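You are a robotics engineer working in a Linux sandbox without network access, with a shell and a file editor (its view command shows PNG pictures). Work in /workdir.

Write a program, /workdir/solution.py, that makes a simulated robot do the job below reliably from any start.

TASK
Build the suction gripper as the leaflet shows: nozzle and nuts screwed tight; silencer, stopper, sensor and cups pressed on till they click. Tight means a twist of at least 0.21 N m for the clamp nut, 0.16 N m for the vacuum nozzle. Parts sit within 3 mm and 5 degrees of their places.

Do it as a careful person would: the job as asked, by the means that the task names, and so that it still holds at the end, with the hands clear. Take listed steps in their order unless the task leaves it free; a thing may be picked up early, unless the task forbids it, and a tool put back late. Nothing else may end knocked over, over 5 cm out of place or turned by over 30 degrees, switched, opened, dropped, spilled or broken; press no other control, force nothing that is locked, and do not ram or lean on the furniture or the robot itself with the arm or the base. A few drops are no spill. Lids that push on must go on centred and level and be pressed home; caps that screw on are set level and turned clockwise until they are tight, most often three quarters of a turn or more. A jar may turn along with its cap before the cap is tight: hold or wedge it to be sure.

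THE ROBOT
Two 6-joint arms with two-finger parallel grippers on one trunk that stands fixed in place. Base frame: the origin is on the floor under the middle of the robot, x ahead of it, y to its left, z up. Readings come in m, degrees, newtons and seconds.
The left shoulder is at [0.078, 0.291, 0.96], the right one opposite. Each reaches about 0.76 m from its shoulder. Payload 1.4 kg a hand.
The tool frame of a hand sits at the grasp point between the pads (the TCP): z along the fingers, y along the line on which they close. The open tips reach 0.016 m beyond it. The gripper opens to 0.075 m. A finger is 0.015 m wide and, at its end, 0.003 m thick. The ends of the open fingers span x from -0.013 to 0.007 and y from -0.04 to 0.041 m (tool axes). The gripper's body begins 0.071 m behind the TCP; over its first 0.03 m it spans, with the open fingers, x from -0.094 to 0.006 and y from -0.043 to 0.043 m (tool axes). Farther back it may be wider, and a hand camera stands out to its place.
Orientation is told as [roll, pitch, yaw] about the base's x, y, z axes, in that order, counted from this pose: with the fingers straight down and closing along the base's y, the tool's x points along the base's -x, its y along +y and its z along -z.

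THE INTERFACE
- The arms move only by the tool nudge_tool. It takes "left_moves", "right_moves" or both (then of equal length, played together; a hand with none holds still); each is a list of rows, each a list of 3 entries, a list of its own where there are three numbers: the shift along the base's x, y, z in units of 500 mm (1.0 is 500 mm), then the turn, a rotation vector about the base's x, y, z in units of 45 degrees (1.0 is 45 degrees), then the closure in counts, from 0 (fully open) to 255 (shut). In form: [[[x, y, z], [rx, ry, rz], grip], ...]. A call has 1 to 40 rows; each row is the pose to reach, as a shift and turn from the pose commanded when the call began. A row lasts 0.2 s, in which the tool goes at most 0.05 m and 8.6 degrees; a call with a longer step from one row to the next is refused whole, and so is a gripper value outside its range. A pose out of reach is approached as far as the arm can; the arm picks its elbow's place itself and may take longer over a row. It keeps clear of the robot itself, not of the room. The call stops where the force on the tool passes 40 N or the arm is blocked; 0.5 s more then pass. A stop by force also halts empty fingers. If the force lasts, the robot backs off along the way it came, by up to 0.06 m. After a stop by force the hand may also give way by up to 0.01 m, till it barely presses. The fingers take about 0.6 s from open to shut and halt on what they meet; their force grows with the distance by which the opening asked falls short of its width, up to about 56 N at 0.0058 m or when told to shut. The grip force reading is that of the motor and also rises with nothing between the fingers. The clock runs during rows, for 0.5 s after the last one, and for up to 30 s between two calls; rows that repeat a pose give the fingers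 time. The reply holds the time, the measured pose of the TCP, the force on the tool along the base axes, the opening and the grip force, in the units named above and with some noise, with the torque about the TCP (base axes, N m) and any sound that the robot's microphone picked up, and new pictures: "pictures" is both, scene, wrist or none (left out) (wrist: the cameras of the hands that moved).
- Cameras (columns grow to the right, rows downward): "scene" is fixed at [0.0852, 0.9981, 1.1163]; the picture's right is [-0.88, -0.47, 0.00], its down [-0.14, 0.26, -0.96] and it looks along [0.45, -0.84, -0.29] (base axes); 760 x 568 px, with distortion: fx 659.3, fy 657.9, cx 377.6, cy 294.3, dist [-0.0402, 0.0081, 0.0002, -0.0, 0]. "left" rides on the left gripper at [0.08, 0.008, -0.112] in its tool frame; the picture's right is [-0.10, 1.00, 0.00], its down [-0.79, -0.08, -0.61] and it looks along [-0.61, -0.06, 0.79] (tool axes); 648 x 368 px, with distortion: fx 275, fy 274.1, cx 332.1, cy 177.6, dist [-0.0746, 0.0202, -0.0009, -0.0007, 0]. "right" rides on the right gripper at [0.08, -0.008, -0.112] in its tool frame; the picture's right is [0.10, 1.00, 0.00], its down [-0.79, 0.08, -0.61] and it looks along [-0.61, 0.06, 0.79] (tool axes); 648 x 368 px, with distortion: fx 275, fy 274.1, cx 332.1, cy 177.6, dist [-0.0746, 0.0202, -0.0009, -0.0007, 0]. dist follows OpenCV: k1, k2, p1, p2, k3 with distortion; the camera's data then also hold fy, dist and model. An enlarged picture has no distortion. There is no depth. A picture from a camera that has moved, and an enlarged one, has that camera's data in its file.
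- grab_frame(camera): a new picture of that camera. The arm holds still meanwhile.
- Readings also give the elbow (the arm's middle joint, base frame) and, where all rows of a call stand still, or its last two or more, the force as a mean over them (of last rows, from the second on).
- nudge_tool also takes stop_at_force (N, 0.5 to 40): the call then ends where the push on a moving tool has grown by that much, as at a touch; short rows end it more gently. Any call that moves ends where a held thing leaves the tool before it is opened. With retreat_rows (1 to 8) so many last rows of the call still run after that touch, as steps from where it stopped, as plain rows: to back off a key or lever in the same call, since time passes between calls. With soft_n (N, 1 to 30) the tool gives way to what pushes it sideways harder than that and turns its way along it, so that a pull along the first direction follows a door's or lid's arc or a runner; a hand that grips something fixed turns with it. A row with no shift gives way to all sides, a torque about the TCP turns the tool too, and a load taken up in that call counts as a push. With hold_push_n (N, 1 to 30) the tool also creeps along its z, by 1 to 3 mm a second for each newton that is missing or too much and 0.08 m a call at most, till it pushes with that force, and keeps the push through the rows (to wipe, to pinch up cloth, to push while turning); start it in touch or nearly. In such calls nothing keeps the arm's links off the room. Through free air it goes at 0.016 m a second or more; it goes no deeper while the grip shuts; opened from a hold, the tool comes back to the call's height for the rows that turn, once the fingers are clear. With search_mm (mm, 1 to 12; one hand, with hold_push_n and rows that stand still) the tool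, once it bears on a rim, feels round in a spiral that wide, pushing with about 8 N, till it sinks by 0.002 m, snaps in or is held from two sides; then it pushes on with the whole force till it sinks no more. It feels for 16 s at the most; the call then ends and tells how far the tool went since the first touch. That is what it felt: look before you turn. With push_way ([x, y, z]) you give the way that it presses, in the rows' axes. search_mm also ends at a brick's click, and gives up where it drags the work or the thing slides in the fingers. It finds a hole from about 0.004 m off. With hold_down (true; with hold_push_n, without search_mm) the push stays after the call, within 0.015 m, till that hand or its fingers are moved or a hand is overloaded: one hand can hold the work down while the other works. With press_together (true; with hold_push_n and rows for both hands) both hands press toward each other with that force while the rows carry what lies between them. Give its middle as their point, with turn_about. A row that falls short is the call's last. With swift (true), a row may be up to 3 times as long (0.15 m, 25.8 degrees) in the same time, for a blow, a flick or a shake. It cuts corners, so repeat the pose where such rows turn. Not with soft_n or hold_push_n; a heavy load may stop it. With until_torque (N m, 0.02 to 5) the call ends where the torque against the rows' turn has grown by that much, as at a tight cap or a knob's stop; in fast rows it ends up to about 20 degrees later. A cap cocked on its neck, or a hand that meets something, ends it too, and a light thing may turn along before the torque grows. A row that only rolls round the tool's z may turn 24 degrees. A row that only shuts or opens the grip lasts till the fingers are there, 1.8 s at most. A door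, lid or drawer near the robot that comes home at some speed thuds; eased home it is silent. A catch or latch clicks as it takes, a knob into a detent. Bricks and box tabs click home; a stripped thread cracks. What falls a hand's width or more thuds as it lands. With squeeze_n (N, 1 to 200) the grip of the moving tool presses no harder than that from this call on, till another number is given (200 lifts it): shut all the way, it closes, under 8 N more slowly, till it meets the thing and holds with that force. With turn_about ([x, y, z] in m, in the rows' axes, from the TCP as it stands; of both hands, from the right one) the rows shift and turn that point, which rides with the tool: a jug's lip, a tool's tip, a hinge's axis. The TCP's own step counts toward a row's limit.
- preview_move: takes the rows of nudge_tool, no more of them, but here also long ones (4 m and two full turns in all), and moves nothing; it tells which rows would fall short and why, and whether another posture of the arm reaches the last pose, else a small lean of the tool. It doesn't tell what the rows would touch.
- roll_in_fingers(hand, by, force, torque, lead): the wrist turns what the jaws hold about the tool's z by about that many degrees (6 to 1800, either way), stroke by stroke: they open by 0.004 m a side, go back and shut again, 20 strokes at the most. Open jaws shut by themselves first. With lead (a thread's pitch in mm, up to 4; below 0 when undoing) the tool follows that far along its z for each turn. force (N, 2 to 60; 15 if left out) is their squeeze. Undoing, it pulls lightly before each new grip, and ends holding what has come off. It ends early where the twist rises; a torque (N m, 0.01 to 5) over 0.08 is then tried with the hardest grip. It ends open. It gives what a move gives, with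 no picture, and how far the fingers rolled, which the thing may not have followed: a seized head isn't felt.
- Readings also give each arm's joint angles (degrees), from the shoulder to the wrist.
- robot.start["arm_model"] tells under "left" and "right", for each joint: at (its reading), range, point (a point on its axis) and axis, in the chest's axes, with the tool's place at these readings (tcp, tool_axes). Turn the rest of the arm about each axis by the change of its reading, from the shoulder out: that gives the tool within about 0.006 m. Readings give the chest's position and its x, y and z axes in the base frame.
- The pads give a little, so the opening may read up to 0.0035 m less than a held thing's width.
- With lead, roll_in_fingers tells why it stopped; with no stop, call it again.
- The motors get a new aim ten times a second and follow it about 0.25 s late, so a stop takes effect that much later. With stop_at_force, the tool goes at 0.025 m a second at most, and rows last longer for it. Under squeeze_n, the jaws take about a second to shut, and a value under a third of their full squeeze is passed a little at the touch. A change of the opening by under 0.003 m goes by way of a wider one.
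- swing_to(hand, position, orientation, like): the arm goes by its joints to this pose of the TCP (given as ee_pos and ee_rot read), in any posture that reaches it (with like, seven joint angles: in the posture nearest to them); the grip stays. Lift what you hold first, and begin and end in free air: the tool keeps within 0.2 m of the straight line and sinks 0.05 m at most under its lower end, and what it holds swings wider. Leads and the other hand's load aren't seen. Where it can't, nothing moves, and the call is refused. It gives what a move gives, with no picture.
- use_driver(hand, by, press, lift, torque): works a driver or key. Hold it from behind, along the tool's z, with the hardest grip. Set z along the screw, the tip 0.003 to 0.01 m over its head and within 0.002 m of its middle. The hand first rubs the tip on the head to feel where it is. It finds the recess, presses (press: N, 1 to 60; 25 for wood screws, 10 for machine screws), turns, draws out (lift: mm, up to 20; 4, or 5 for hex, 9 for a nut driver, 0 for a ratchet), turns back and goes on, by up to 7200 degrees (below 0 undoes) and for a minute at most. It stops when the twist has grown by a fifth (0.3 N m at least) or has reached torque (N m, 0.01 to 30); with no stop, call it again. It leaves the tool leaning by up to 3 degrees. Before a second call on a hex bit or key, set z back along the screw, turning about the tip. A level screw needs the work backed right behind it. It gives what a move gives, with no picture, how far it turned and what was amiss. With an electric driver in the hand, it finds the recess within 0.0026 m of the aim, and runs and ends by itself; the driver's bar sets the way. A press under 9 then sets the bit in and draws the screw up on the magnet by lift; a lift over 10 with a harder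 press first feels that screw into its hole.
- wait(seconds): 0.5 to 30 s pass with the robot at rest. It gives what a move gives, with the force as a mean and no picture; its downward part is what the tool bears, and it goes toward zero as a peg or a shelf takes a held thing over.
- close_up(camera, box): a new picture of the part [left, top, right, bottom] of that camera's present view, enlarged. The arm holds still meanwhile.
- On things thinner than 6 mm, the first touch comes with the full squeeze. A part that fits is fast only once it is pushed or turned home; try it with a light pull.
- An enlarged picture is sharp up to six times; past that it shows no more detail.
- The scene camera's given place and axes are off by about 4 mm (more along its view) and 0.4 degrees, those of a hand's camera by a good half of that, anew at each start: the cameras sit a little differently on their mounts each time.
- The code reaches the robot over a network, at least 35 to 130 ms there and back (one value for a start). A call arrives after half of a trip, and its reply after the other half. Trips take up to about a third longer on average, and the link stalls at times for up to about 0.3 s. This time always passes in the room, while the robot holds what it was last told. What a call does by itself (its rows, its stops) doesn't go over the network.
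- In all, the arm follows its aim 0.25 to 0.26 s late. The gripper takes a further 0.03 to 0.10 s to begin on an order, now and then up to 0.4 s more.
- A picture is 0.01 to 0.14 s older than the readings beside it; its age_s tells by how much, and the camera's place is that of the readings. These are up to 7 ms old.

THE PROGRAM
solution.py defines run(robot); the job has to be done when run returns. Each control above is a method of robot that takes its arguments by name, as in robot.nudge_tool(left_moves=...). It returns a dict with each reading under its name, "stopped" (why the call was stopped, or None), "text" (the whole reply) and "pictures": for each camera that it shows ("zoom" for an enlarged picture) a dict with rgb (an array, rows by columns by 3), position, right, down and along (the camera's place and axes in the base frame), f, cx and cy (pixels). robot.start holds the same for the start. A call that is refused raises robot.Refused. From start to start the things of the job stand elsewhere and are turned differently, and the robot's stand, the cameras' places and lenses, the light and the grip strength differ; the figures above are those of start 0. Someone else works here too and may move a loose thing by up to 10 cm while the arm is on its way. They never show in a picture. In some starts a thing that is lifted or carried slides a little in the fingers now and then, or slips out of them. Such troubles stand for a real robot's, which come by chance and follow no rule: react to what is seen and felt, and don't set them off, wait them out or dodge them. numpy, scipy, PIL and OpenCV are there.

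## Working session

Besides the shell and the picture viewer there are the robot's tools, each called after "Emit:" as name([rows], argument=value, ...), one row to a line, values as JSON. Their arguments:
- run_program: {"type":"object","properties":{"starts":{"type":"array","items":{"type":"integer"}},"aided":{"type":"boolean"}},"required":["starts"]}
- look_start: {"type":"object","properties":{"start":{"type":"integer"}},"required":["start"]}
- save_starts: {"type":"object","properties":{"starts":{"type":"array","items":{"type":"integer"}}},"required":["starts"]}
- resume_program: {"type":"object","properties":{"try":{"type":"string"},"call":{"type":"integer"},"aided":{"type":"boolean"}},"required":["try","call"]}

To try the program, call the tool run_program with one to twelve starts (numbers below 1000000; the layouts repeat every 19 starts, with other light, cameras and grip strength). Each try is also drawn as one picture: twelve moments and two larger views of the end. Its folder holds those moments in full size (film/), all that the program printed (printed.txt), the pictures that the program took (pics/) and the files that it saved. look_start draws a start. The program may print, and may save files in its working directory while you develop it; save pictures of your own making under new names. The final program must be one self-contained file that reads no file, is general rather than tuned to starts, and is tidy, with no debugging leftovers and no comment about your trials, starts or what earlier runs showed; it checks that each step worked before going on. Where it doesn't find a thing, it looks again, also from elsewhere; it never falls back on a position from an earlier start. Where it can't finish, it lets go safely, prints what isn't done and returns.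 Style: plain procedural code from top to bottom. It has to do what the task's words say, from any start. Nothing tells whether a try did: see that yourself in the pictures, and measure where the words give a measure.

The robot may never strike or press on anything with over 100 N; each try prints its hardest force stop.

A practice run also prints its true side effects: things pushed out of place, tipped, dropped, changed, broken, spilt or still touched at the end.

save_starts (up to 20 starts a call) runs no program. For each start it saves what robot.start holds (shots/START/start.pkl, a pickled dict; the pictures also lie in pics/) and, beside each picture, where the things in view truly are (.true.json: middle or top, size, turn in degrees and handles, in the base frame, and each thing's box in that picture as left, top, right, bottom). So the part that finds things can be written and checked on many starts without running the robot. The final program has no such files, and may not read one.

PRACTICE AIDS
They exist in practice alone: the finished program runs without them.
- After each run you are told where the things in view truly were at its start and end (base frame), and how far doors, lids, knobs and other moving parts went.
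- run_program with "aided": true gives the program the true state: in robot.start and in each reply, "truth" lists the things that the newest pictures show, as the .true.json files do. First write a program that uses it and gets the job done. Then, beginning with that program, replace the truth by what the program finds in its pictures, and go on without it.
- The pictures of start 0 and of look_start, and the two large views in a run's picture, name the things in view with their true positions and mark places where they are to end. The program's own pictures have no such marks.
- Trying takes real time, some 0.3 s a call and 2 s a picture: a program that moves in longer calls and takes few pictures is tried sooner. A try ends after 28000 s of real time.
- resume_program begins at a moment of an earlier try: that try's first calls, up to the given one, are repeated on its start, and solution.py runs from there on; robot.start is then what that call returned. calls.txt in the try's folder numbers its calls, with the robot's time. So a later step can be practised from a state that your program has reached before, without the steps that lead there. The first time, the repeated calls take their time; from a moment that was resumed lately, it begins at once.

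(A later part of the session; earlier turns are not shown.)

```bash
cd /workdir && cat src/70_survey.py
```

```text
# ---------------------------------------------------------------- finding things on the bench

NEEDED = {"long": 2, "short": 2, "cup": 4, "sensor": 1, "stopper": 1, "silencer": 1, "nut": 4, "nozzle": 1}
# What gives each part away from afar: a patch's colour, its radius, and its height when standing or lying (mm).
PATCHES = {"long": ("blue", 11, [11]), "short": ("green", 11, [11]), "cup": ("orange", 17, [20]), "sensor": ("yellow", 9, [53, 9]),
           "stopper": ("red", 9, [16]), "silencer": ("brass", 9, [14]), "nut": ("black", 12, [11]), "nozzle": ("white", 12, [16])}
# Places to look at, for the left hand and mirrored for the right, with the hand's roll.
OVERVIEWS = [(0.5, 0.1, 0), (0.64, 0.2, 0), (0.6, 0.42, -60), (0.31, 0.42, 0), (0.47, 0.45, 70), (0.31, 0.12, 0)]
TOUR = [(hand, x, y * SIDE[hand], roll * SIDE[hand]) for hand in HANDS for x, y, roll in OVERVIEWS]


def disc(radius):
    size = 2 * round(radius / CELL) + 1
    return cv2.getStructuringElement(cv2.MORPH_ELLIPSE, (size, size))


def blurred(layer, radius):
    return cv2.filter2D(layer.astype(np.float32), -1, disc(radius) / disc(radius).sum())


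def overview(hand, x, y, roll):
    park(OTHER[hand])
    if arms[hand]["grip"] < 250:
        set_grip(hand, MM)
    travel(hand, viewpoint(hand, np.array([x, y, BENCH]), 0.34, -5, roll, SAFE + 0.03), SAFE + 0.02)
    return snap(hand)


def plan_view(picture, colour, height):
    """How well each cell of the map, at that height over the bench, shows a colour, and whether it is in view."""
    uv = project(picture, np.dstack([MAP, np.full(MAP.shape[:2], BENCH + height)]))
    in_view = in_frame(picture, uv) & (sample(picture["mask"], uv) == 0) & (norm(MAP - picture["pose"][:2, 3]) < 0.5)
    return sample(likeness(picture["tone"], colour).astype(np.float32), uv) * in_view, in_view


def chart_bench(pictures):
    """Maps the bench's outline and what is fixed on it: all that is neither bare wood nor a known part."""
    top, under = np.zeros_like(bench["bare"]), np.zeros_like(bench["bare"])
    for kind, T in standing():
        under[cells_of(apply(T, FINE[kind]))] = 1
        for picture in pictures:
            hull = cv2.convexHull(np.clip(project(picture, apply(T, FINE[kind])), -999, 1999).astype(np.int32))
            cv2.fillConvexPoly(picture["mask"], hull, 2)
    bench["bare"] |= cv2.dilate(under, disc(0.004))
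    for picture in pictures:
        bench["seen"] |= plan_view(picture, "any", 0)[1]
    rims = cv2.findContours(cv2.morphologyEx(bench["bare"], cv2.MORPH_OPEN, disc(0.016)), cv2.RETR_EXTERNAL, cv2.CHAIN_APPROX_SIMPLE)[0]
    if not rims:
        raise Trouble("the bench is not to be seen")
    cv2.fillConvexPoly(top, cv2.convexHull(max(rims, key=cv2.contourArea)), 1)
    fixed = cv2.morphologyEx(cv2.erode(top, disc(0.01)) & bench["seen"] & ~bench["bare"], cv2.MORPH_OPEN, disc(0.006))
    # Narrow things are low racks. A broad one may be the leaflet, which rises steeply from its near edge.
    broad = cv2.morphologyEx(cv2.morphologyEx(fixed, cv2.MORPH_CLOSE, disc(0.008)), cv2.MORPH_OPEN, np.ones((30, 60), np.uint8))
    height = np.minimum(2.2 * CELL * np.cumsum(np.maximum.accumulate(broad), axis=0), 0.28)
    every = np.s_[::2, ::2]
    tops = np.dstack([MAP, BENCH + 0.016 + height])[every][(fixed[every] + height[every] > 0) & (height[every] < 0.2)]
    bench.update(fixtures=np.vstack([tops, tops - UP * 0.01]), relief=np.maximum(cv2.dilate(height, disc(0.016)) - 0.06, 0),
                 room=cv2.distanceTransform(top & cv2.morphologyEx(bench["bare"], cv2.MORPH_CLOSE, disc(0.006)), cv2.DIST_L2, 5) * CELL)


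def patches(pictures, kind):
    """The places where a round patch of the part's colour stands out from the wood, clearest first."""
    colour, radius, heights = PATCHES[kind]
    found = []
    for height in heights:
        shown, in_view = np.sum([plan_view(picture, colour, height * MM) for picture in pictures], axis=0)
        shown /= np.maximum(in_view, 1)
        score = (blurred(shown, radius * MM) - blurred(shown, 2.5 * radius * MM)) * (blurred(bench["bare"], 0.04) > 0.52)
        peaks = (score > 0.12) & (score >= cv2.dilate(score, disc(2 * radius * MM)))
        blobs, _, middles = cv2.connectedComponentsWithStats((score > 0.12).astype(np.uint8))[1:]
        places = middles[blobs[peaks], ::-1] * CELL + MAP[0, 0] if kind in POST else MAP[peaks]
        found += [(value, np.r_[place, BENCH + height * MM]) for value, place in zip(score[peaks], places)]
    log("patches", kind, np.sort([value for value, _ in found])[::-1][:12])  #dbg
    return [place for _, place in sorted(found, key=lambda item: -item[0])[:14]]


def resting(kind, R):
    """The pose of a part that is turned that way and rests on the origin's level."""
    return pose(-UP * (FINE[kind] @ R[2]).min(), R)


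def ways_to_rest(kind):
    """Standing, on its side or on its head, each with the turns on the bench that look different."""
    if kind in POST:
        tilts = [([0, 0, 0], TURNS), ([90, 0, 0], TURNS), ([-90, 0, 0], TURNS)]
    else:
        tilts = [([0, 0, 0], TURNS[:1]), ([0, 180, 0], TURNS[:1]), ([0, 66 if kind == "cup" else 90, 0], TURNS)]
    return [turns @ resting(kind, turn(np.array(tilt) * DEG)) for tilt, turns in tilts]


def is_near(point, things, distance):
    return any(norm(apply(T, COARSE[kind])[:, :2] - point[:2]).min() < distance for kind, T in things)


def identify(kind, patch):
    """Looks closely at a patch and tries the part there in each way that it can rest. Gives the best pose and how well it fits."""
    hand = nearer_hand(patch)
    park(OTHER[hand])
    travel(hand, viewpoint(hand, patch, 0.27 if kind in POST else 0.22))
    mark = np.array([POST.get(kind, 0) / 2, 0, PATCHES[kind][2][0]]) * MM
    picture = snap(hand, patch, size_of(kind) * 1.5 + 0.035)
    best = (None, 0.0, -1.0)
    for floor in (BENCH, BENCH + PLATE * MM)[:1 + is_near(patch, standing()[:1], 0.012)]:
        for k, rests in enumerate(ways_to_rest(kind)):
            place = on_level(picture, project(picture, patch), floor + apply(rests[0], mark)[2])
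            guesses = [shifted(rest, place - apply(rest, mark)) for rest in rests]
            T, quality = locate(picture, kind, guesses, 0.02 + mark[0], 2 * MM, (0.5, 3, 8)[k] * DEG, standing(), tries=4)
            best = max(best, (T, quality, quality - 0.05 * (k > 0) - 0.03 * (floor > BENCH)), key=lambda item: item[2])
    log("  try", kind, patch, "%.2f" % best[1], "" if upright(best[0]) else "tilt %.0f" % (np.arccos(best[0][2, 2]) / DEG))  #dbg
    return best[:2]


def missing(kind):
    return NEEDED[kind] - sum(part["kind"] == kind and part["state"] != "lost" for part in parts)


def survey(views):
    """Looks over the bench from these views, then closely at what may be a missing part."""
    pictures = [overview(*view) for view in views]
    for p in pictures: robot.log[p["call"]][2]["overview"] = True  #dbg
    for picture in pictures:
        bench["bare"] |= cv2.morphologyEx((plan_view(picture, "wood", 0)[0] > 0.5).astype(np.uint8), cv2.MORPH_OPEN, disc(0.006))

    for kind in filter(missing, NEEDED):
        doubtful = []
        for patch in sorted(patches(pictures, kind), key=lambda patch: is_near(patch, standing(), 0.01)):
            if missing(kind) and not is_near(patch, standing(parts[0]), 0.007):
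                T, quality = identify(kind, patch)
                if quality > 0.62:
                    parts.append(dict(kind=kind, pose=T, state="loose"))
                elif quality > (0.42 if PATCHES[kind][0] in HUES else 0.54):
                    doubtful.append((quality, T))
        for _, T in sorted(doubtful, key=lambda item: -item[0]):
            if missing(kind) and not is_near(apply(T, middle_of(kind)), standing(), 0.01):
                parts.append(dict(kind=kind, pose=T, state="loose"))
    chart_bench(pictures)


def views_round(place):
    return [(nearer_hand(place), min(place[0], 0.66), place[1], roll) for roll in (-70, 0, 70)]


def find_hub(views):
    """Knows the hub by its red and its yellow ring."""
    for view in views:
        picture = overview(*view)
        centres = []
        for colour in ("red", "yellow"):
            rings = cv2.dilate((plan_view(picture, colour, PLATE * MM)[0] > 0.15).astype(np.uint8), disc(0.01))
            centres.append(cv2.connectedComponentsWithStats(rings)[3][1:, ::-1] * CELL + MAP[0, 0])
        for red, yellow in ((red, yellow) for red in centres[0] for yellow in centres[1]):
            if abs(norm(red - yellow) - 2 * RING_Y * MM) < 0.016:
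                T = flat_pose(*(red + yellow) / 2, BENCH, np.arctan2(yellow[0] - red[0], red[1] - yellow[1]))
                found, quality = measure_hub(view[0], T, rough=True)[1:]
                if quality > 0.55:
                    return flat_pose(*found[:2, 3], BENCH, yaw_of(found))
    raise Trouble("the hub plate is not to be seen")
```

```bash
cd /workdir && cat src/80_handling.py
```

```text
# ---------------------------------------------------------------- picking up and putting down

# Where the pads may take each part, best first (mm): along it, height, width there, and whether it is round there.
GRIPS = {"nut": [(0, 10, 27.4, True), (0, 13, 27.4, True)],
         "nozzle": [(0, 11, 27.2, True), (0, 22, 27.2, True), (0, 31, 8, True)],
         "silencer": [(0, 13, 18.4, True), (0, 21, 18.4, True)],
         "stopper": [(0, 20, 18, True)],
         "cup": [(0, 22, 40, True)],
         "sensor": [(0, 28, 19, True), (0, 42, 19, True)],
         "long": [(18, 9.5, 25.5, False), (50, 9.5, 25.5, False), (POST["long"], 24, 14, True)],
         "short": [(18, 9.5, 25.5, False), (36, 9.5, 25.5, False), (POST["short"], 24, 14, True)]}
TURNS = np.array([flat_pose(0, 0, 0, yaw) for yaw in np.arange(0, 360, 10) * DEG])
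EASY_LEANS = (0, 7, 14, 21, 28)
LEANS = (-42, -40, -36, -30, -20, -10, *EASY_LEANS, 35, 40, *range(44, 69, 2))


def upright(T):
    return T[2, 2] > np.cos(15 * DEG)


def lowest(kind, T):
    return apply(T, FINE[kind])[:, 2].min()


def pinch(lean):
    """The tool's pose for a grip at the origin, heading along x. A leaning hand grips nearer to its tips."""
    return pose([0, 0, 0], hand_axes(0, lean * DEG)) @ pose(-PAD - ramp(lean, 0, 35) * np.array([2, 0, 2.5]) * MM)


def effort(hand, poses, opening, tree, lenient=False):
    """A cost for each pose of the hand; infinite where it can't go."""
    shape, poses = poses.shape[:-2], poses.reshape(-1, 4, 4)
    q, room = solve(hand, poses)
    cost = np.full(len(poses), np.inf)
    ok = np.flatnonzero(room > -3 * DEG * lenient)
    fingers = np.vstack([finger_cloud(opening), CAMERA[hand]])
    body, tips = apply_each(poses[ok], BODY), apply_each(poses[ok], fingers)
    ok = ok[(body[..., 2].min(1) > BENCH + 3 * MM) & (tips[..., 2].min(1) > BENCH + MM) & (own_clearance(body) > 0)]
    gaps = [clearance(pose(UP * rise) @ poses[ok], fingers, tree) for rise in (0, 0.012, 0.025)]
    gap = np.min(gaps + [clearance(poses[ok], BODY, tree, 0.03) - 0.008], axis=0) + 1.5 * MM * lenient
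    cost[ok] = np.where(gap > 2 * MM, 0.012 / np.maximum(gap, MM), np.inf) + norm(q[ok, 4:]) ** 2 / 2 + 2 * ramp(room[ok], 10 * DEG, 0)
    return cost.reshape(shape)


def grip_frames(kind, T, makeshift=False):
    """For each grip on a part: the frames in which the hand may pinch it, the width between the pads, and a handicap.
    Makeshift grips, askew or from end to end, serve only to shift the part as it lies."""
    on_end = abs(T[2, 2]) > np.cos(25 * DEG)
    axis = T[:3, 0 if on_end else 2]
    floor, length = max(lowest(kind, T), BENCH), FINE[kind][:, 2].max()

    def at(along, height):
        x, y, z = apply(T, [along, 0, height])
        return flat_pose(x, y, max(z, floor + 9.5 * MM), np.arctan2(axis[1], axis[0]))

    grips = [(at(along * MM, height * MM) @ (TURNS if is_round and on_end else TURNS[::18]), width * MM, rank)
             for rank, (along, height, width, is_round) in enumerate(GRIPS[kind]) if on_end or is_round]
    if not makeshift or kind in POST:
        return grips
    if not on_end:
        grips.append((at(0, length / 2) @ TURNS[9::18], length + 0.012 * (kind == "cup"), 2))
    return [(frames @ pose([0, 0, 0], turn(np.eye(3)[0 if on_end else 2] * skew * DEG)), width + abs(skew) / 4 * MM, rank + abs(skew) / 8)
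            for frames, width, rank in grips for skew in (0, 18, -18, 36, -36)]


def grasps(part, leans=LEANS, makeshift=False):
    """The ways in which either hand can take a part, easiest first."""
    T, tree, found = part["pose"], obstacles(part), []
    pinches = np.array([pinch(lean) for lean in leans])
    for frames, width, rank in grip_frames(part["kind"], T, makeshift):
        openings = np.minimum(width + np.array([18, 7]) * MM, 0.075)
        for hand in HANDS:
            for group in [frames] if len(frames) > 2 else frames[:, None]:
                poses = group @ pinches[:, None]
                costs = np.stack([effort(hand, poses, opening, tree) + extra for opening, extra in zip(openings, (0, 1.5))], 1)
                for lean, row, cost in zip(leans, poses, costs):
                    k, best = np.unravel_index(cost.argmin(), cost.shape)
                    found.append(dict(hand=hand, hold=inverse(row[best]) @ T, opening=openings[k], width=width, rank=rank,
                                      lean=lean,  #dbg
                                      cost=cost.min() + rank + abs(lean) / 10))
    return sorted((grasp for grasp in found if np.isfinite(grasp["cost"])), key=lambda grasp: grasp["cost"])


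def size_of(kind):
    return np.ptp(FINE[kind], axis=0).max()


def mounted():
    return [part for part in parts if part["state"] == "mounted"]


def relocate(part, T):
    """Notes a part's new pose. What is mounted moves with the hub, and is looked for together with it."""
    for other in mounted() if part is parts[0] else []:
        other["pose"] = T @ inverse(part["pose"]) @ other["pose"]
    part["pose"] = T
    SHAPES["assembly"] = SHAPES["hub"] + [dict(piece, frame=inverse(parts[0]["pose"]) @ other["pose"] @ piece["frame"])
                                          for other in mounted() for piece in SHAPES[other["kind"]]]


def in_the_way(hand, part):
    """What may hide a part from a hand's camera."""
    load = arms[hand]["load"]
    return standing(part, *(mounted() if part is parts[0] else [])) + ([(load["kind"], tool_pose(hand) @ load["in hand"])] if load else [])


def observe(hand, part, span):
    """Brings a loose part's pose up to date from the hand's camera, if it still lies within the span."""
    kind, T = "assembly" if part is parts[0] else part["kind"], part["pose"]
    has_heading = kind in POST or part is parts[0] or not upright(T)
    T = flat_pose(*T[:3, 3], yaw_of(T)) if upright(T) else T
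    raised_by = lowest(kind, T) - BENCH
    T = shifted(T, UP * (PLATE * MM * (raised_by > 8 * MM) - raised_by))
    middle = pose(middle_of(kind))
    picture = snap(hand, (T @ middle)[:3, 3], min(size_of(kind), 0.16) + 2 * span + 0.015)
    yaws = [yaw for yaw in sorted(range(-48, 49, 8), key=abs) if abs(yaw) <= 1600 * span * has_heading]
    guesses = [nudged(T @ middle, np.r_[0, 0, 0, UP * yaw * DEG]) @ inverse(middle) for yaw in yaws]
    found, quality = locate(picture, kind, guesses, span, 1.5 * MM, (0.3 if upright(T) else 3) * DEG, in_the_way(hand, part))
    log("  seen %s %.2f" % (kind, quality), mm(difference(found, T)))  #dbg
    if quality > 0.38:
        relocate(part, flat_pose(*found[:3, 3], yaw_of(found if has_heading else T)) if upright(T) else found)
    return quality > 0.38


def look_over(hand, part):
    """Observes a loose part from where it is in plain view, and from other sides if need be."""
    park(OTHER[hand])
    for roll in (0, 60, -60):
        travel(hand, viewpoint(hand, apply(part["pose"], middle_of(part["kind"])), 0.2 + size_of(part["kind"]) / 4, 0, roll))
        if observe(hand, part, 0.03):
            return
    part["state"] = "lost"
    raise Trouble("the %s is no longer where it was" % part["kind"])


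def is_holding(hand):
    return arms[hand]["opening"] > 0.004


def look_at_load(hand):
    """Measures how the part sits between the fingers, where it may have slipped; tells whether it was seen there."""
    part, tool = arms[hand]["load"], tool_pose(hand)
    kind, T = part["kind"], tool @ part["in hand"]
    if not is_holding(hand):
        raise Trouble("the %s is not between the fingers" % kind)
    picture = snap(hand, apply(T, middle_of(kind)), size_of(kind) + 0.03)
    spread = np.array([3 * MM, 0.5 * MM, 1 * MM, 0.5 * DEG, 3 * DEG, 1 * DEG])
    others = [thing for thing in standing(parts[0]) if norm((thing[1] - T)[:3, 3]) < 0.1]

    def slipped(aside, sunk, swing):
        return tool @ pose(PAD + np.array([aside, 0, sunk]) * MM, turn([0, swing * DEG, 0])) @ pose(-PAD) @ part["in hand"]

    def fit(start, prior):
        found, quality = refine(picture, kind, start, prior, spread, tool[:3, :3], others, slack=2.5 * MM)
        change = difference(found, T)
        return quality - 6 * norm(change[:3]) - 0.2 * norm(change[3:]), found

    fits = [fit(slipped(aside, 0, 0), T) for aside in (0, -2, 2, -4, 4)]
    if max(score for score, _ in fits) < 0.75:
        slips = [slipped(0, sunk, swing) for sunk in (0, 3, 6, 9) for swing in range(-32, 33, 8)]
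        fits += [fit(G, G) for G in search(picture, kind, slips, 0.008, others)[:14]]
    score, found = max(fits, key=lambda item: item[0])
    show(picture, kind, found, score, others)  #dbg
    log("  in hand %.2f" % score, mm(difference(inverse(tool) @ found, part["in hand"])))  #dbg
    if score > 0.33:
        part["in hand"] = inverse(tool) @ found
    return score > 0.33


def pick_up(part, grasp):
    hand, planned = grasp["hand"], part["pose"]

    def goal():
        return part["pose"] @ inverse(grasp["hold"])

    def look(span):
        if not observe(hand, part, span):
            here = tool_pose(hand)
            look_over(hand, part)
            travel(hand, here)
        if norm(difference(part["pose"], planned) * np.repeat([1, 0.04], 3)) > 0.008:
            raise Trouble("the %s lies differently than planned" % part["kind"])

    log("pick", part["kind"], planned[:3, 3], {k: grasp.get(k) for k in ("hand", "lean", "rank")}, "%.1f" % grasp["cost"])  #dbg
    park(OTHER[hand])
    set_grip(hand, grasp["opening"])
    top = apply(planned, FINE[part["kind"]])[:, 2].max()
    tips = apply(goal(), finger_cloud(0))[:, 2].min()
    travel(hand, above(hand, goal(), SAFE - tips))
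    look(0.02)
    glide(hand, above(hand, goal(), top + 0.01 - tips))
    look(0.008)
    glide(hand, goal(), 0.25)
    settle(hand, goal(), PAD, 0.7 * MM, 1 * MM)
    set_grip(hand, 0)
    log("  width %.1f" % (arms[hand]["opening"] / MM), mm(difference(tool_pose(hand), goal())))  #dbg
    hold = inverse(tool_pose(hand)) @ part["pose"]
    hold[1, 3] = grasp["hold"][1, 3]
    part.update({"state": "held", "in hand": hold, "width": grasp["width"]})
    arms[hand]["load"] = part


def withdraw(hand):
    T = tool_pose(hand)
    glide(hand, above(hand, T, 0.03), 0.3, free=False)
    glide(hand, above(hand, T, max(0.05, SAFE + 0.015 - T[2, 3])), 0.8)


def let_go(hand, state, place):
    part = arms[hand]["load"]
    arms[hand]["load"], part["state"] = None, state
    relocate(part, place)
    relax(hand)
    set_grip(hand, part["width"] + 0.011)
    withdraw(hand)


def put_down(hand, place):
    part = arms[hand]["load"]
    part["pose"] = place

    def goal(rise):
        return shifted(place, UP * rise) @ inverse(part["in hand"])

    travel(hand, above(hand, goal(0), 0.025))
    look_at_load(hand)
    glide(hand, goal(0.003), 0.25, free=False)
    glide(hand, goal(-0.002), 0.15, free=False)
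    let_go(hand, "loose", place)
    if not observe(hand, part, 0.015):
        look_over(hand, part)


def bring(part, takers):
    """Stands a part on a free spot, as handy as can be for one of the takers: (hand, its heading on an arm).
    Where that can't be done with one grip, lays the part where it can be turned upright next."""
    kind, T = part["kind"], part["pose"]
    tree = obstacles(part)
    crowd = cKDTree(np.vstack([tree.data[::5, :2], bench["reserved"]]))
    places = flat_poses(lattice(np.arange(0.24, 0.7, 0.02), np.arange(-0.6, 0.6, 0.02)), np.arange(0, 360, 20) * DEG)
    spine = apply_each(places, np.outer(np.linspace(0, POST.get(kind, 0) * MM, 4), [1, 0, 0]))
    room = np.minimum(crowd.query(spine[..., :2])[0], room_at(spine)).min(1) - FINE[kind][:, 1].max()
    places, room = places[room > 0.018], room[room > 0.018]
    spots, yaws = places[:, :3, 3], np.arctan2(places[:, 1, 0], places[:, 0, 0])
    unhandy = np.min([200 * np.maximum(np.abs(stretch(hand, spots) - 0.36) - 0.08, 0)
                      + (kind in POST) * 10 * np.maximum(np.abs(wrapped(yaws + heading - bearing(hand, spots))) - 1.3, 0)
                      for hand, heading in takers], axis=0)
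    cost = unhandy + 3 * norm(spots - T[:3, 3]) + 3 * ramp(room, 0.055, 0.02)

    def option(grasp, R):
        rest = resting(kind, R)
        rest = shifted(rest, (middle_of(kind) - apply(rest, middle_of(kind))) * [1, 1, 0])
        poses = places @ rest @ inverse(grasp["hold"])
        ranked = np.argsort(np.where(solve(grasp["hand"], poses)[1] > 8 * DEG, cost, np.inf))[:200 if upright(rest) else 700]
        total = cost[ranked] + effort(grasp["hand"], poses[ranked], grasp["width"] + 0.011, tree) + 2 * grasp["cost"]
        if not upright(rest) and np.isfinite(total.min()):
            frames, width, _ = grip_frames(kind, places[0] @ rest)[0]
            holds = inverse(places[0]) @ np.array([frame @ pinch(lean) for frame in frames[::len(frames) // 2] for lean in (-40, 50)])
            holds = holds[holds[:, :3, 2] @ rest[:3, 2] < (1 if rest[2, 2] < -0.5 else -0.5)]
            onward = np.min([effort(hand, places[ranked, None] @ holds, width + 0.018, tree) for hand in HANDS], axis=(0, 2))
            total += 2 * np.minimum(onward, 20) + 10 * ramp(room[ranked], 0.07, 0.03)
        return total.min(), grasp, places[ranked[total.argmin()]] @ rest

    def stages():
        """Grasps, each with how the part is to be turned: upright, from its head onto its side, or as it is."""
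        plain = grasps(part)
        yield [(grasp, np.eye(3)) for grasp in plain if grasp["hold"][2, 2] < -0.3][:40]
        yield [(grasp, turn(grasp["hold"][1, :3] * way * np.pi / 2)) for grasp in plain for way in (-1, 1)
               if T[2, 2] < -0.9 and grasp["hold"][2, 2] < 0.85]
        yield [(grasp, turn(-UP * yaw_of(T)) @ T[:3, :3]) for grasp in grasps(part, makeshift=True)[:16:2]]

    for stage in stages():
        total, grasp, place = min((option(*move) for move in stage), key=lambda item: item[0], default=(np.inf, None, None))
        if np.isfinite(total):
            log("bring", kind, "to", place[:2, 3], "yaw %.0f tilt %.0f cost %.1f" % (yaw_of(place) / DEG, np.arccos(place[2, 2] * 0.99999) / DEG, total))  #dbg
            pick_up(part, grasp)
            return put_down(grasp["hand"], place)
    raise Trouble("no hand can take the %s" % kind)
```

```bash
cd /workdir && cat src/90_assembly.py src/95_job.py
```

```text
# ---------------------------------------------------------------- the leaflet's steps

def new_step(kind, x, y, z, yaw, depth, host=0):
    """A part's seat (mm, degrees) on the part of the host step, and how far it goes on from the first touch."""
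    return dict(kind=kind, seat=flat_pose(x * MM, y * MM, z * MM, yaw * DEG), depth=depth * MM, host=host, part=None, done=False)


ARM_KINDS = ("long", "long", "short", "short")
STEPS = ([new_step("hub", 0, 0, 0, 0, 0), new_step("nozzle", 0, 0, PLATE, 0, 11)]
         + [new_step(kind, x, y, PLATE, yaw, 26.3) for kind, (x, y, yaw) in zip(ARM_KINDS, STUDS)]
         + [new_step("nut", x, y, PLATE + ARM_THICK, 0, 11.5) for x, y, _ in STUDS]
         + [new_step("silencer", 0, 0, PLATE + 26, 0, 6.5), new_step("stopper", 0, RING_Y, 2, 0, 9), new_step("sensor", 0, -RING_Y, 2, 0, 9)]
         + [new_step("cup", POST[kind], 0, 30, 0, 8, host=2 + k) for k, kind in enumerate(ARM_KINDS)])
TIGHT = {"nozzle": 0.16, "nut": 0.21}
PRESSED = ("silencer", "stopper", "sensor", "cup")
# How high a threaded part rests before it is turned, and how far it goes down in a turn.
THREAD = {"nozzle": 6.2 * MM, "nut": 7.5 * MM}
PITCH = {"nozzle": 1.5 * MM, "nut": 1.25 * MM}
OUTSPREAD = np.vstack([COARSE["hub"]] + [apply(step["seat"], COARSE[step["kind"]]) for step in STEPS[2:6]])


def host_of(step):
    return STEPS[step["host"]]["part"]


def seat_of(step):
    return host_of(step)["pose"] @ step["seat"]


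def footprint(points, step=0.014):
    return points[np.unique(np.floor(points[:, :2] / step), axis=0, return_index=True)[1]]


def hub_way(goal):
    start = parts[0]["pose"]
    return np.array([nudged(start, difference(goal, start) * share) for share in np.linspace(0, 1, 11)])


def hub_strain(stands):
    """How far hub poses are from letting an upright hand work at every stud; zero where they do with room to spare."""
    strain = np.zeros(len(stands))
    for step in STEPS[1:6]:
        seats = stands @ step["seat"]
        stud, end = seats[:, :3, 3], (seats @ pose([POST.get(step["kind"], 0) * MM, 0, 0]))[:, :3, 3]
        strain += np.min([ramp(np.abs(stretch(hand, stud) - 0.35), 0.1, 0.125) for hand in HANDS], axis=0) ** 2
        strain += np.min([ramp(stretch(hand, end), 0.54, 0.6) for hand in HANDS], axis=0) ** 2
        strain += ramp(stud[:, 0], 0.31, 0.28) ** 2 + ramp(end[:, 0], 0.26, 0.22) ** 2
        if step["kind"] in POST:
            rooms = [solve(hand, seats @ flat_pose(0.018, 0, 0.05, yaw) @ pinch(0))[1] for hand in HANDS for yaw in (0, np.pi)]
            strain += ramp(np.max(rooms, axis=0), 8 * DEG, 0) ** 2
    return strain


def choose_stand():
    """The pose for the hub that suits the work and is reached with the least shifting of it and of other parts."""
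    here = parts[0]["pose"]
    places = here[:2, 3] + lattice(np.arange(-16, 8), np.arange(-16, 17)) * 0.02
    yaws = np.arange(-90, 91, 15) * DEG
    stands = flat_poses(places, yaw_of(here) + yaws)
    strain = hub_strain(stands)
    shift = norm(stands[:, :2, 3] - here[:2, 3]) + 0.06 * np.abs(np.tile(yaws, len(places)))
    cost = 5 * strain + 100 * (strain >= 1) + 6 * shift + 1.5 * (shift > MM)
    cost += 100 * (room_at(apply_each(stands, footprint(OUTSPREAD, 0.025))).min(1) < 0.012)
    loose = [part for part in parts[1:] if part["state"] == "loose"]
    best = (np.inf, here, [], apply(here, footprint(OUTSPREAD))[:, :2])
    for k in np.argsort(cost)[:900]:
        if cost[k] >= best[0]:
            break
        swept = apply_each(hub_way(stands[k]), footprint(COARSE["hub"]))
        area = np.vstack([*swept[1:], apply(stands[k], footprint(OUTSPREAD))])[:, :2]
        tree = cKDTree(area)
        in_way = [part for part in loose if tree.query(apply(part["pose"], COARSE[part["kind"]][::3])[:, :2])[0].min() < 0.022]
        total = cost[k] + len(in_way) + 100 * (room_at(swept[2:]).min() < 0.008)
        if total < best[0]:
            best = (total, stands[k], in_way, area)
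    log("stand", best[1][:2, 3], "%.0f cost %.1f" % (yaw_of(best[1]) / DEG, best[0]), [part["kind"] for part in best[2]])  #dbg
    return best[1:]


def slide_hub(goal):
    """Takes the hub by its middle stud, or by the tight nozzle, and slides it as far toward the goal as one grip allows."""
    hub, way, tree, options = parts[0], hub_way(goal), obstacles(parts[0], *mounted()), []
    points = np.vstack([apply(inverse(hub["pose"]) @ part["pose"], FINE[part["kind"]]) for part in [hub] + mounted()])
    studs = cKDTree(apply(hub["pose"], points[(points[:, 2] > 0.014) & (norm(points[:, :2]) > 0.02)]))
    level, width = (0.023, 0.027) if STEPS[1]["part"] else (0.021, 0.01)
    for hand in HANDS:
        for lean in range(0, 50, 7):
            holds = pose(UP * level) @ TURNS @ pinch(lean)
            costs = effort(hand, way[:, None] @ holds, width + 0.014, tree)
            costs[0] += effort(hand, way[0] @ holds, width + 0.014, studs)
            for hold, column in zip(holds, np.maximum.accumulate(costs).T):
                count = np.isfinite(column).sum()
                if count > 1:
                    cost = column[count - 1] + lean / 10 - 2 * count
                    options.append(dict(hand=hand, hold=inverse(hold), opening=width + 0.014, width=width, cost=cost, count=count))
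    if not options:
        raise Trouble("no hand can take the hub")
    grasp = min(options, key=lambda option: option["cost"])
    hand = grasp["hand"]
    pick_up(hub, grasp)
    path = solve(hand, hub_way(goal)[:grasp["count"]] @ inverse(grasp["hold"]))[0]
    follow(hand, path, 0.3, free=False, push=-2)
    follow(hand, [2 * path[-1] - arms[hand]["joints"]], 0.2, free=False, push=-2)
    release_hub(hand)
    log("  slid", grasp["count"], mm(difference(hub["pose"], goal)))  #dbg


def release_hub(hand):
    T = tool_pose(hand) @ parts[0]["in hand"]
    let_go(hand, "loose", flat_pose(*T[:2, 3], BENCH, yaw_of(T)))
    look_over(hand, parts[0])


def set_up_hub():
    """Brings the hub within reach of upright hands and clears the room that the gripper will take."""
    for _ in range(6):
        goal, in_way, bench["reserved"] = choose_stand()
        for part in sorted(in_way, key=lambda part: part["pose"][0, 3]):
            bring(part, [(hand, heading) for hand in HANDS for heading in (0, np.pi)])
        if norm(difference(goal, parts[0]["pose"])) < 0.01:
            return
        slide_hub(goal)
    raise Trouble("the hub does not come to its place")


def approach(step, hand, hold, width, tree, lenient=False):
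    """The easiest turn of a held part about its seat, and its cost."""
    turns = TURNS[:1] if step["kind"] in POST else TURNS
    poses = seat_of(step) @ turns @ inverse(hold)
    room = solve(hand, pose(UP * (step["depth"] + 0.008)) @ poses)[1] + 4 * DEG * lenient
    cost = effort(hand, pose(UP * 2 * MM) @ poses, width + 7 * MM, tree, lenient) + np.where(room > DEG, 4 * ramp(room, 14 * DEG, 0), np.inf)
    return turns[cost.argmin()], cost.min()


def fetch(steps):
    """Picks up a part for one of these like steps, after standing it somewhere handier if need be."""
    kind = steps[0]["kind"]
    for _ in range(6):
        loose = [part for part in parts if part["kind"] == kind and part["state"] == "loose"]
        if not loose:
            raise Trouble("no %s is to be seen" % kind)
        options = []
        for part in loose:
            tree = obstacles(part)
            for grasp in grasps(part, EASY_LEANS) if upright(part["pose"]) else []:
                if grasp["rank"] == 0:
                    options += [(grasp["cost"] + approach(step, grasp["hand"], grasp["hold"], grasp["width"], tree)[1], step, part, grasp)
                                for step in steps]
        cost, step, part, grasp = min(options, key=lambda option: option[0], default=(np.inf, None, None, None))
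        if np.isfinite(cost):
            pick_up(part, grasp)
            return step, grasp["hand"]
        step, part = min(((step, part) for step in steps for part in loose), key=lambda pair: norm((seat_of(pair[0]) - pair[1]["pose"])[:3, 3]))
        along, height, width, _ = GRIPS[kind][0]
        tree = obstacles(part)
        takers = [(hand, heading) for hand in HANDS for heading in (0, np.pi) for lean in (0, 14, 21)
                  if np.isfinite(approach(step, hand, inverse(flat_pose(along * MM, 0, height * MM, heading) @ pinch(lean)), width * MM, tree)[1])]
        if not takers:
            raise Trouble("no hand reaches the seat of the %s" % kind)
        bring(part, set(takers))
    raise Trouble("the %s can't be brought to hand" % kind)


def wiggle(hand, goal, point, radius, force):
    """Stirs the tool about the goal while it bears down, so that a part which hangs on an edge slips on."""
    rows = []
    for k in range(19):
        swing = radius * np.sin(k * np.pi / 18) ** 0.5 * np.array([np.cos(k), np.sin(k), 0])
        q = solve(hand, nudged(goal, np.r_[swing, swing[1] * 3, -swing[0] * 3, radius * 8 * np.sin(k * np.pi / 6)]))[0]
        rows.append(q + lead(hand, q, 0) + force * bearing_down(hand, q, point))
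    play(hand, rows)


def look_round_seat(hand, step, spread):
    """The hub's pose by a close look round a seat, and how well it fits."""
    hub = parts[0]
    picture = snap(hand, seat_of(step)[:3, 3], 0.11)
    found, quality = refine(picture, "assembly", hub["pose"], hub["pose"], spread, others=in_the_way(hand, hub), slack=3.5 * MM)
    show(picture, "assembly", found, quality, in_the_way(hand, hub))  #dbg
    log("  aim %.2f" % quality, mm(difference(found @ inverse(hub["pose"]) @ seat_of(step), seat_of(step))))  #dbg
    return found, quality


def aim_at(hand, step):
    """Sets right what little a seat's place may be off."""
    found, quality = look_round_seat(hand, step, [1.5 * MM, 1.5 * MM, 0.15 * MM, 0.1 * DEG, 0.1 * DEG, 0.4 * DEG])
    if quality > 0.3:
        level = flat_pose(0, 0, 0, yaw_of(found))
        relocate(parts[0], shifted(level, ((found - level) @ inverse(parts[0]["pose"]) @ seat_of(step))[:3, 3]))


def is_on_thread(hand, step):
    """The arm bends more than its motors read, so the camera has to tell a nut that is down on the thread from one on the stud's end."""
    found, quality = look_round_seat(hand, step, [2 * MM, 2 * MM, 4 * MM, 0.5 * DEG, 0.5 * DEG, 0.5 * DEG])
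    seen = look_at_load(hand) and quality > 0.3
    T = inverse(found @ step["seat"]) @ tool_pose(hand) @ arms[hand]["load"]["in hand"]
    log("  thread", T[:3, 3] / MM, "%.1f" % (np.arccos(T[2, 2]) / DEG))  #dbg
    return seen and norm(T[:2, 3]) < 2 * MM and T[2, 3] < THREAD[step["kind"]] + 2.2 * MM


def set_on(hand, step):
    """Lowers the held part onto its stud or into its hole, as far as it goes without force."""
    arm, kind, depth = arms[hand], step["kind"], step["depth"]
    part, rest, offset = arm["load"], THREAD.get(kind, MM), np.zeros(3)

    def goal(rise):
        return shifted(seat_of(step), UP * rise + offset) @ spin @ inverse(part["in hand"])

    def height():
        log("  at", mm(difference(tool_pose(hand) @ part["in hand"], seat_of(step) @ spin)))  #dbg
        return (tool_pose(hand) @ part["in hand"] - seat_of(step))[2, 3] - offset[2]

    def check_grip():
        seen = look_at_load(hand)
        best, cost = approach(step, hand, part["in hand"], part["width"] - 2 * MM, obstacles(), lenient=True)
        if not seen or not np.isfinite(cost):
            raise Trouble("the %s sits badly between the fingers" % kind)
        return best

    def dip():
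        """Only the shoulder moves for the last few millimetres, so that stiction can't throw the part off its way."""
        shoulder = np.eye(6)[1]
        for _ in range(2):
            aim_at(hand, step)
            way = jacobian(hand, arm["joints"], apply(goal(depth), point))[:3, 1]
            settle(hand, shifted(goal(depth), way / way[2] * 4.5 * MM), point, 0.25 * MM, 1.5 * MM, way=way)
        log("  from", offset / MM); height()  #dbg
        q = arm["joints"]
        play(hand, [q + shoulder * sunk * MM / -way[2] + lead(hand, q, shoulder) for sunk in (1, 2.5, 4, 5, 6, 7, 9, 11, 12)])

    spin = check_grip()
    travel(hand, above(hand, goal(depth), 0.025))
    for attempt in range(1, 10):
        glide(hand, goal(depth + 0.006), 0.25)
        check_grip()
        point = part["in hand"][:3, 3]
        dip()
        early = np.clip(height() - depth, -2 * MM, 6 * MM)
        if early > -2 * MM:
            wiggle(hand, goal(depth - 0.003), point, 0.006, 4)
        if height() < depth - 2 * MM:
            early = 0
            glide(hand, goal(rest - 0.004), 0.15, free=False)
            for radius, force in ((0.004, 4), (0.006, 5), (0.008, 6)):
                if height() > max(rest, 2.3 * MM) and not clicked():
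                    wiggle(hand, goal(rest), point, radius, force)
            is_down = height() < rest + (3 if kind in PRESSED else 2) * MM or clicked()
            if is_down and (kind not in THREAD or is_on_thread(hand, step)):
                return goal(0)
        # The camera is least sure along its line of sight, and the height of the touch tells how far it was out.
        # Further tries also spread over a widening spiral.
        sight = tool_pose(hand)[:3, :3] @ (point - camera_seat(hand, arm["calibration"])[:3, 3])
        offset = sight / sight[2] * (offset[2] + early) + turn(UP * 2.4 * attempt)[0] * np.sqrt(attempt - 1) * 0.9 * MM
        relax(hand)
    raise Trouble("the %s does not go on" % kind)


def clicked():
    return any("snap" in sound or "click" in sound for sound in sounds)


def click_home(hand, goal):
    part = arms[hand]["load"]
    for force in (4, 8, 11, 14, 18, 22, 26):
        if not clicked():
            press(hand, goal, part["in hand"][:3, 3], [force - 2, force, force])
            log("  press", force, mm(difference(tool_pose(hand), goal)))  #dbg
    if not clicked():
        relax(hand)
        raise Trouble("the %s did not click" % part["kind"])


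def inspect(hand, step):
    """Measures a part that has been put on, from where the hub has just been observed: how high it sits, and an arm's turn."""
    part, kind, T = step["part"], step["kind"], step["part"]["pose"]
    picture = snap(hand, apply(T, middle_of(kind)), size_of(kind) + 0.03)
    prior = shifted(seat_of(step), UP * (T - seat_of(step))[2, 3])
    spread = [0.3 * MM, 0.3 * MM, (3 if kind in TIGHT else 0.3) * MM, 0.1 * DEG, 0.1 * DEG, 3 * DEG]
    found, quality = refine(picture, kind, T, prior, spread, others=in_the_way(hand, part), slack=4 * MM)
    show(picture, kind, found, quality, standing(part))  #dbg
    log("  inspect %s %.2f" % (kind, quality), mm(difference(found, seat_of(step))))  #dbg
    if quality > 0.3 and kind not in PRESSED:
        relocate(part, found if kind in POST else shifted(prior, UP * (found - prior)[2, 3]))
    return quality > 0.3


def confirm(step):
    """Makes sure by sight that a part is on its seat."""
    hand = nearer_hand(seat_of(step)[:3, 3])
    look_over(hand, parts[0])
    for roll in (60, -60, None):
        if inspect(hand, step):
            return
        if roll:
            travel(hand, viewpoint(hand, seat_of(step)[:3, 3], 0.22, 0, roll))
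            observe(hand, parts[0], 0.012)
    step["part"]["state"] = "lost"
    step.update(part=None, done=False)
    raise Trouble("the %s is not on its seat" % step["kind"])


def screw_tight(step):
    """Runs a nut down in quick, lightly gripped strokes until it is nearly home. Then turns it on bit by bit, bearing down
    so that the bench holds the hub, while the roll joint's lag behind its aim measures the twist."""
    part, kind = step["part"], step["kind"]
    _, level, width, _ = GRIPS[kind][0]
    hand = min(HANDS, key=lambda hand: abs(stretch(hand, seat_of(step)[:3, 3]) - 0.34))
    arm = arms[hand]

    def rise():
        return np.clip((part["pose"] - seat_of(step))[2, 3], 0, THREAD[kind])

    def at(angle):
        stud = seat_of(step)[:3, 3]
        return flat_pose(*stud[:2], stud[2] + rise() + (level + 0.5) * MM, bearing(hand, stud) + angle * DEG) @ pinch(0)

    def arc(start, end):
        return solve(hand, np.array([at(angle) for angle in np.linspace(start, end, int(abs(end - start) / 8) + 2)[1:]]))[0]

    def look():
        if not (observe(hand, parts[0], 0.012) and inspect(hand, step)):
            raise Trouble("the %s is not where it was" % kind)

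    def tighten():
        """One firm stroke. Gives the angle reached and whether the twist has stayed well over what is asked."""
        angle, twists, tight = 100, [0, 0], False
        set_grip(hand, 0)
        press(hand, at(angle), PAD, [5, 10, 15, 20])
        while angle > -98 and not tight:
            turn_by = 7 if max(twists[-2:]) < 0.16 and angle < 95 else 3
            q = arc(angle, angle - turn_by)[-1]
            play(hand, [q + lead(hand, q, 0) + 20 * bearing_down(hand, q, PAD)] * 2)
            twists.append((arm["joints"] - arm["command"] + lead(hand, q, -1))[5] * STIFFNESS[5])
            angle -= turn_by
            tight = min(twists[-2:]) > TIGHT[kind] + 0.16 or twists[-1] > 0.5
        log("  twists", np.array(twists[2:]))  #dbg
        relax(hand)
        return angle, tight

    park(OTHER[hand])
    set_grip(hand, (width + 12) * MM)
    travel(hand, above(hand, at(100), 0.035))
    look()
    glide(hand, at(100), 0.3)
    rises = [np.inf, np.inf]
    for _ in range(22):
        look()
        rises.append(rise())
        settle(hand, at(100), PAD, 0.9 * MM, 1.3 * MM, 1.2 * DEG)
        free_turn = min(200, 360 * (min(rises) / PITCH[kind] - 0.6))
        if free_turn < 50 or rises[-3] - rises[-1] < 0.3 * MM:
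            angle, tight = tighten()
        else:
            angle, tight = 100 - free_turn, False
            set_grip(hand, 0, 9)
            follow(hand, arc(100, angle), free=False, push=3 if rise() > THREAD[kind] - MM else 1)
        set_grip(hand, (width + 12) * MM)
        if tight and rise() < 2.2 * MM:
            relocate(part, seat_of(step))
            step["done"] = True
            return withdraw(hand)
        follow(hand, arc(angle, 100))
    raise Trouble("the %s does not come tight" % kind)


def mount(kind):
    """Does one of the open steps for this kind of part."""
    steps = [step for step in STEPS if step["kind"] == kind and not step["done"]]
    step = next((step for step in steps if step["part"]), None)
    if step is None:
        step, hand = fetch(steps)
        look_over(hand, parts[0])
        if step["host"]:
            inspect(hand, STEPS[step["host"]])
        sounds.clear()
        try:
            goal = set_on(hand, step)
            if kind in PRESSED:
                click_home(hand, goal)
        except Trouble:
            if not (kind in PRESSED and clicked()):
                raise
        step["part"] = arms[hand]["load"]
        let_go(hand, "mounted", shifted(seat_of(step), UP * THREAD.get(kind, 0)))
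    confirm(step)
    if kind in TIGHT:
        screw_tight(step)
    step["done"] = True


# ---------------------------------------------------------------- the job

def wake_up():
    blank = np.zeros(MAP.shape[:2], np.uint8)
    bench.update(bare=blank.copy(), seen=blank.copy(), relief=blank, stands=[])
    parts[:] = [dict(kind="hub", pose=flat_pose(0.5, 0.1), state="lost")]
    sightings.clear()
    for step in STEPS:
        step.update(part=None, done=False)
    STEPS[0].update(part=parts[0], done=True)
    relocate(parts[0], parts[0]["pose"])
    for hand in HANDS:
        arms[hand] = new_arm()
        balance_white(hand)
    take_readings(robot.start)
    for hand in HANDS:
        anchor(hand, np.clip(arms[hand]["joints"], LOWEST, HIGHEST))
        sight_fingers(hand)


def free_hand(hand):
    """After a mishap: puts back what the hand still holds, or notes where it was lost."""
    arm, part = arms[hand], arms[hand]["load"]
    if part is parts[0]:
        return release_hub(hand)
    if part:
        set_grip(hand, 0)
        if is_holding(hand):
            withdraw(hand)
            return put_down(hand, part["pose"])
        part.update(state="lost", pose=tool_pose(hand) @ part["in hand"])
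        arm["load"] = None
    if tool_pose(hand)[2, 3] < SAFE:
        if is_holding(hand) and arm["grip"] == 255:
            set_grip(hand, arm["opening"] + 0.013)
        withdraw(hand)


def take_stock(attempt):
    """Frees the hands, finds all that is not known to be anywhere, and readies the hub."""
    for hand in HANDS:
        free_hand(hand)
    hub = parts[0]
    tour = [(hand, x + 0.04 * np.sin(attempt), y + 0.05 * np.sin(2 * attempt), roll + 40 * np.sin(4 * attempt)) for hand, x, y, roll in TOUR]
    if hub["state"] == "lost":
        relocate(hub, find_hub((views_round(hub["pose"][:3, 3]) if bench["stands"] else []) + tour))
        hub["state"] = "loose"
        bench["stands"].append(np.r_[hub["pose"][:2, 3], yaw_of(hub["pose"])])
    for hand in HANDS:
        if good_sightings(hand) < 6:
            study_hub(hand)
    gone = [part for part in parts if part["state"] == "lost"]
    parts[:] = [part for part in parts if part["state"] != "lost"]
    for part in gone:
        survey(views_round(part["pose"][:3, 3]))
    if any(missing(kind) for kind in NEEDED):
        survey(tour[::-1])
        log("missing", {kind: missing(kind) for kind in NEEDED if missing(kind)})  #dbg
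        checkpoint("survey")  #dbg
    set_up_hub()


def open_steps():
    return [step["kind"] for step in STEPS if not step["done"]]


def build():
    setbacks = 0
    while open_steps() and setbacks < 12:
        try:
            take_stock(setbacks)
            while open_steps():
                checkpoint(str(17 - len(open_steps())))  #dbg
                mount(open_steps()[0])
                setbacks = 0
        except (Trouble, robot.Refused) as trouble:
            print("Beginning again:", trouble)
            log("TROUBLE", trouble)  #dbg
            setbacks += 1


def run(the_robot):
    global robot
    robot = the_robot
    wake_up()
    build()
    for action in (free_hand, free_hand, park):
        for hand in HANDS:
            try:
                action(hand)
            except (Trouble, robot.Refused) as trouble:
                print("While clearing the hands:", trouble)
    print("Not done: " + ", ".join(open_steps()) if open_steps() else "The suction gripper is built.")
```

```bash
cd /workdir && ls runs | tail -5; grep -h "try long\|try short\|try nozzle" runs/021_*/trace.txt | head -50; grep -h "try long\|try short" runs/020_*/trace.txt | awk '{print $NF}' | tr '\n' ' '
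```

```text
020_start35
020_start36
021_start23
021_start27
021_start32
71 145s   try long [0.73 0.49 0.75] 0.79 
73 150s   try long [0.51 0.39 0.75] 0.77 
75 156s   try short [0.35 0.54 0.75] 0.78 
77 161s   try short [0.37 0.35 0.75] 0.71 
108 243s   try nozzle [ 0.69 -0.06  0.76] 0.85 
70 144s   try long [0.41 0.4  0.75] 0.68 
72 148s   try long [0.5  0.28 0.75] 0.75 
74 154s   try short [0.31 0.35 0.75] 0.72 
76 159s   try short [0.34 0.21 0.75] 0.77 
108 252s   try nozzle [ 0.59 -0.06  0.76] 0.83 
188 410s   try nozzle [ 0.33 -0.2   0.76] 0.34 tilt 179
190 414s   try nozzle [ 0.36 -0.08  0.76] 0.52 tilt 179
192 420s   try nozzle [ 0.65 -0.51  0.76] 0.80 tilt 93
71 140s   try long [0.73 0.38 0.75] 0.50 
73 145s   try long [0.42 0.22 0.75] 0.83 
75 151s   try long [0.73 0.38 0.75] 0.54 tilt 92
77 155s   try long [0.73 0.38 0.75] 0.52 tilt 92
80 165s   try long [ 0.85 -0.41  0.75] 0.30 
82 169s   try long [ 0.84 -0.52  0.75] 0.33 
85 180s   try short [0.38 0.05 0.75] 0.69 
87 186s   try short [0.6  0.34 0.75] 0.83 
116 260s   try nozzle [ 0.81 -0.34  0.76] 0.87 
142 314s   try nozzle [ 0.45 -0.24  0.76] 0.45 tilt 179
144 317s   try nozzle [ 0.64 -0.24  0.76] 0.39 tilt 86
146 321s   try nozzle [ 0.63 -0.44  0.76] 0.36 tilt 91
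148 325s   try nozzle [ 0.45 -0.33  0.76] 0.49 tilt 87
150 330s   try nozzle [ 0.79 -0.64  0.76] 0.10 tilt 90
152 335s   try nozzle [ 0.47 -0.28  0.76] 0.30 tilt 179
154 339s   try nozzle [ 0.65 -0.34  0.76] 0.30 
156 344s   try nozzle [ 0.41 -0.65  0.76] 0.09 tilt 180
158 348s   try nozzle [ 0.33 -0.45  0.76] 0.42 tilt 77
160 352s   try nozzle [ 0.55 -0.2   0.76] 0.17 tilt 87
162 358s   try nozzle [ 0.51 -0.65  0.76] 0.29 tilt 92
191 418s   try nozzle [ 0.82 -0.34  0.76] 0.88 
0.70 0.78 0.75 0.74 0.77 0.45 0.24 0.45 0.31 0.65 0.62 0.61 0.80 0.77 0.79 0.69 0.76 0.76 0.45 0.56 0.27 0.31 0.73 0.69 0.43 0.78 0.49 0.38 0.35 0.71 0.69 0.86 0.88 0.84 0.73 0.85 0.73 0.79 0.71 0.71 0.66 0.76 0.78 0.70 0.46 0.78 0.73 0.63 0.71 0.73 0.62 0.67 0.65 0.66 0.65 0.75 0.80 0.64 0.79 0.25 0.77 0.67 0.77 
```

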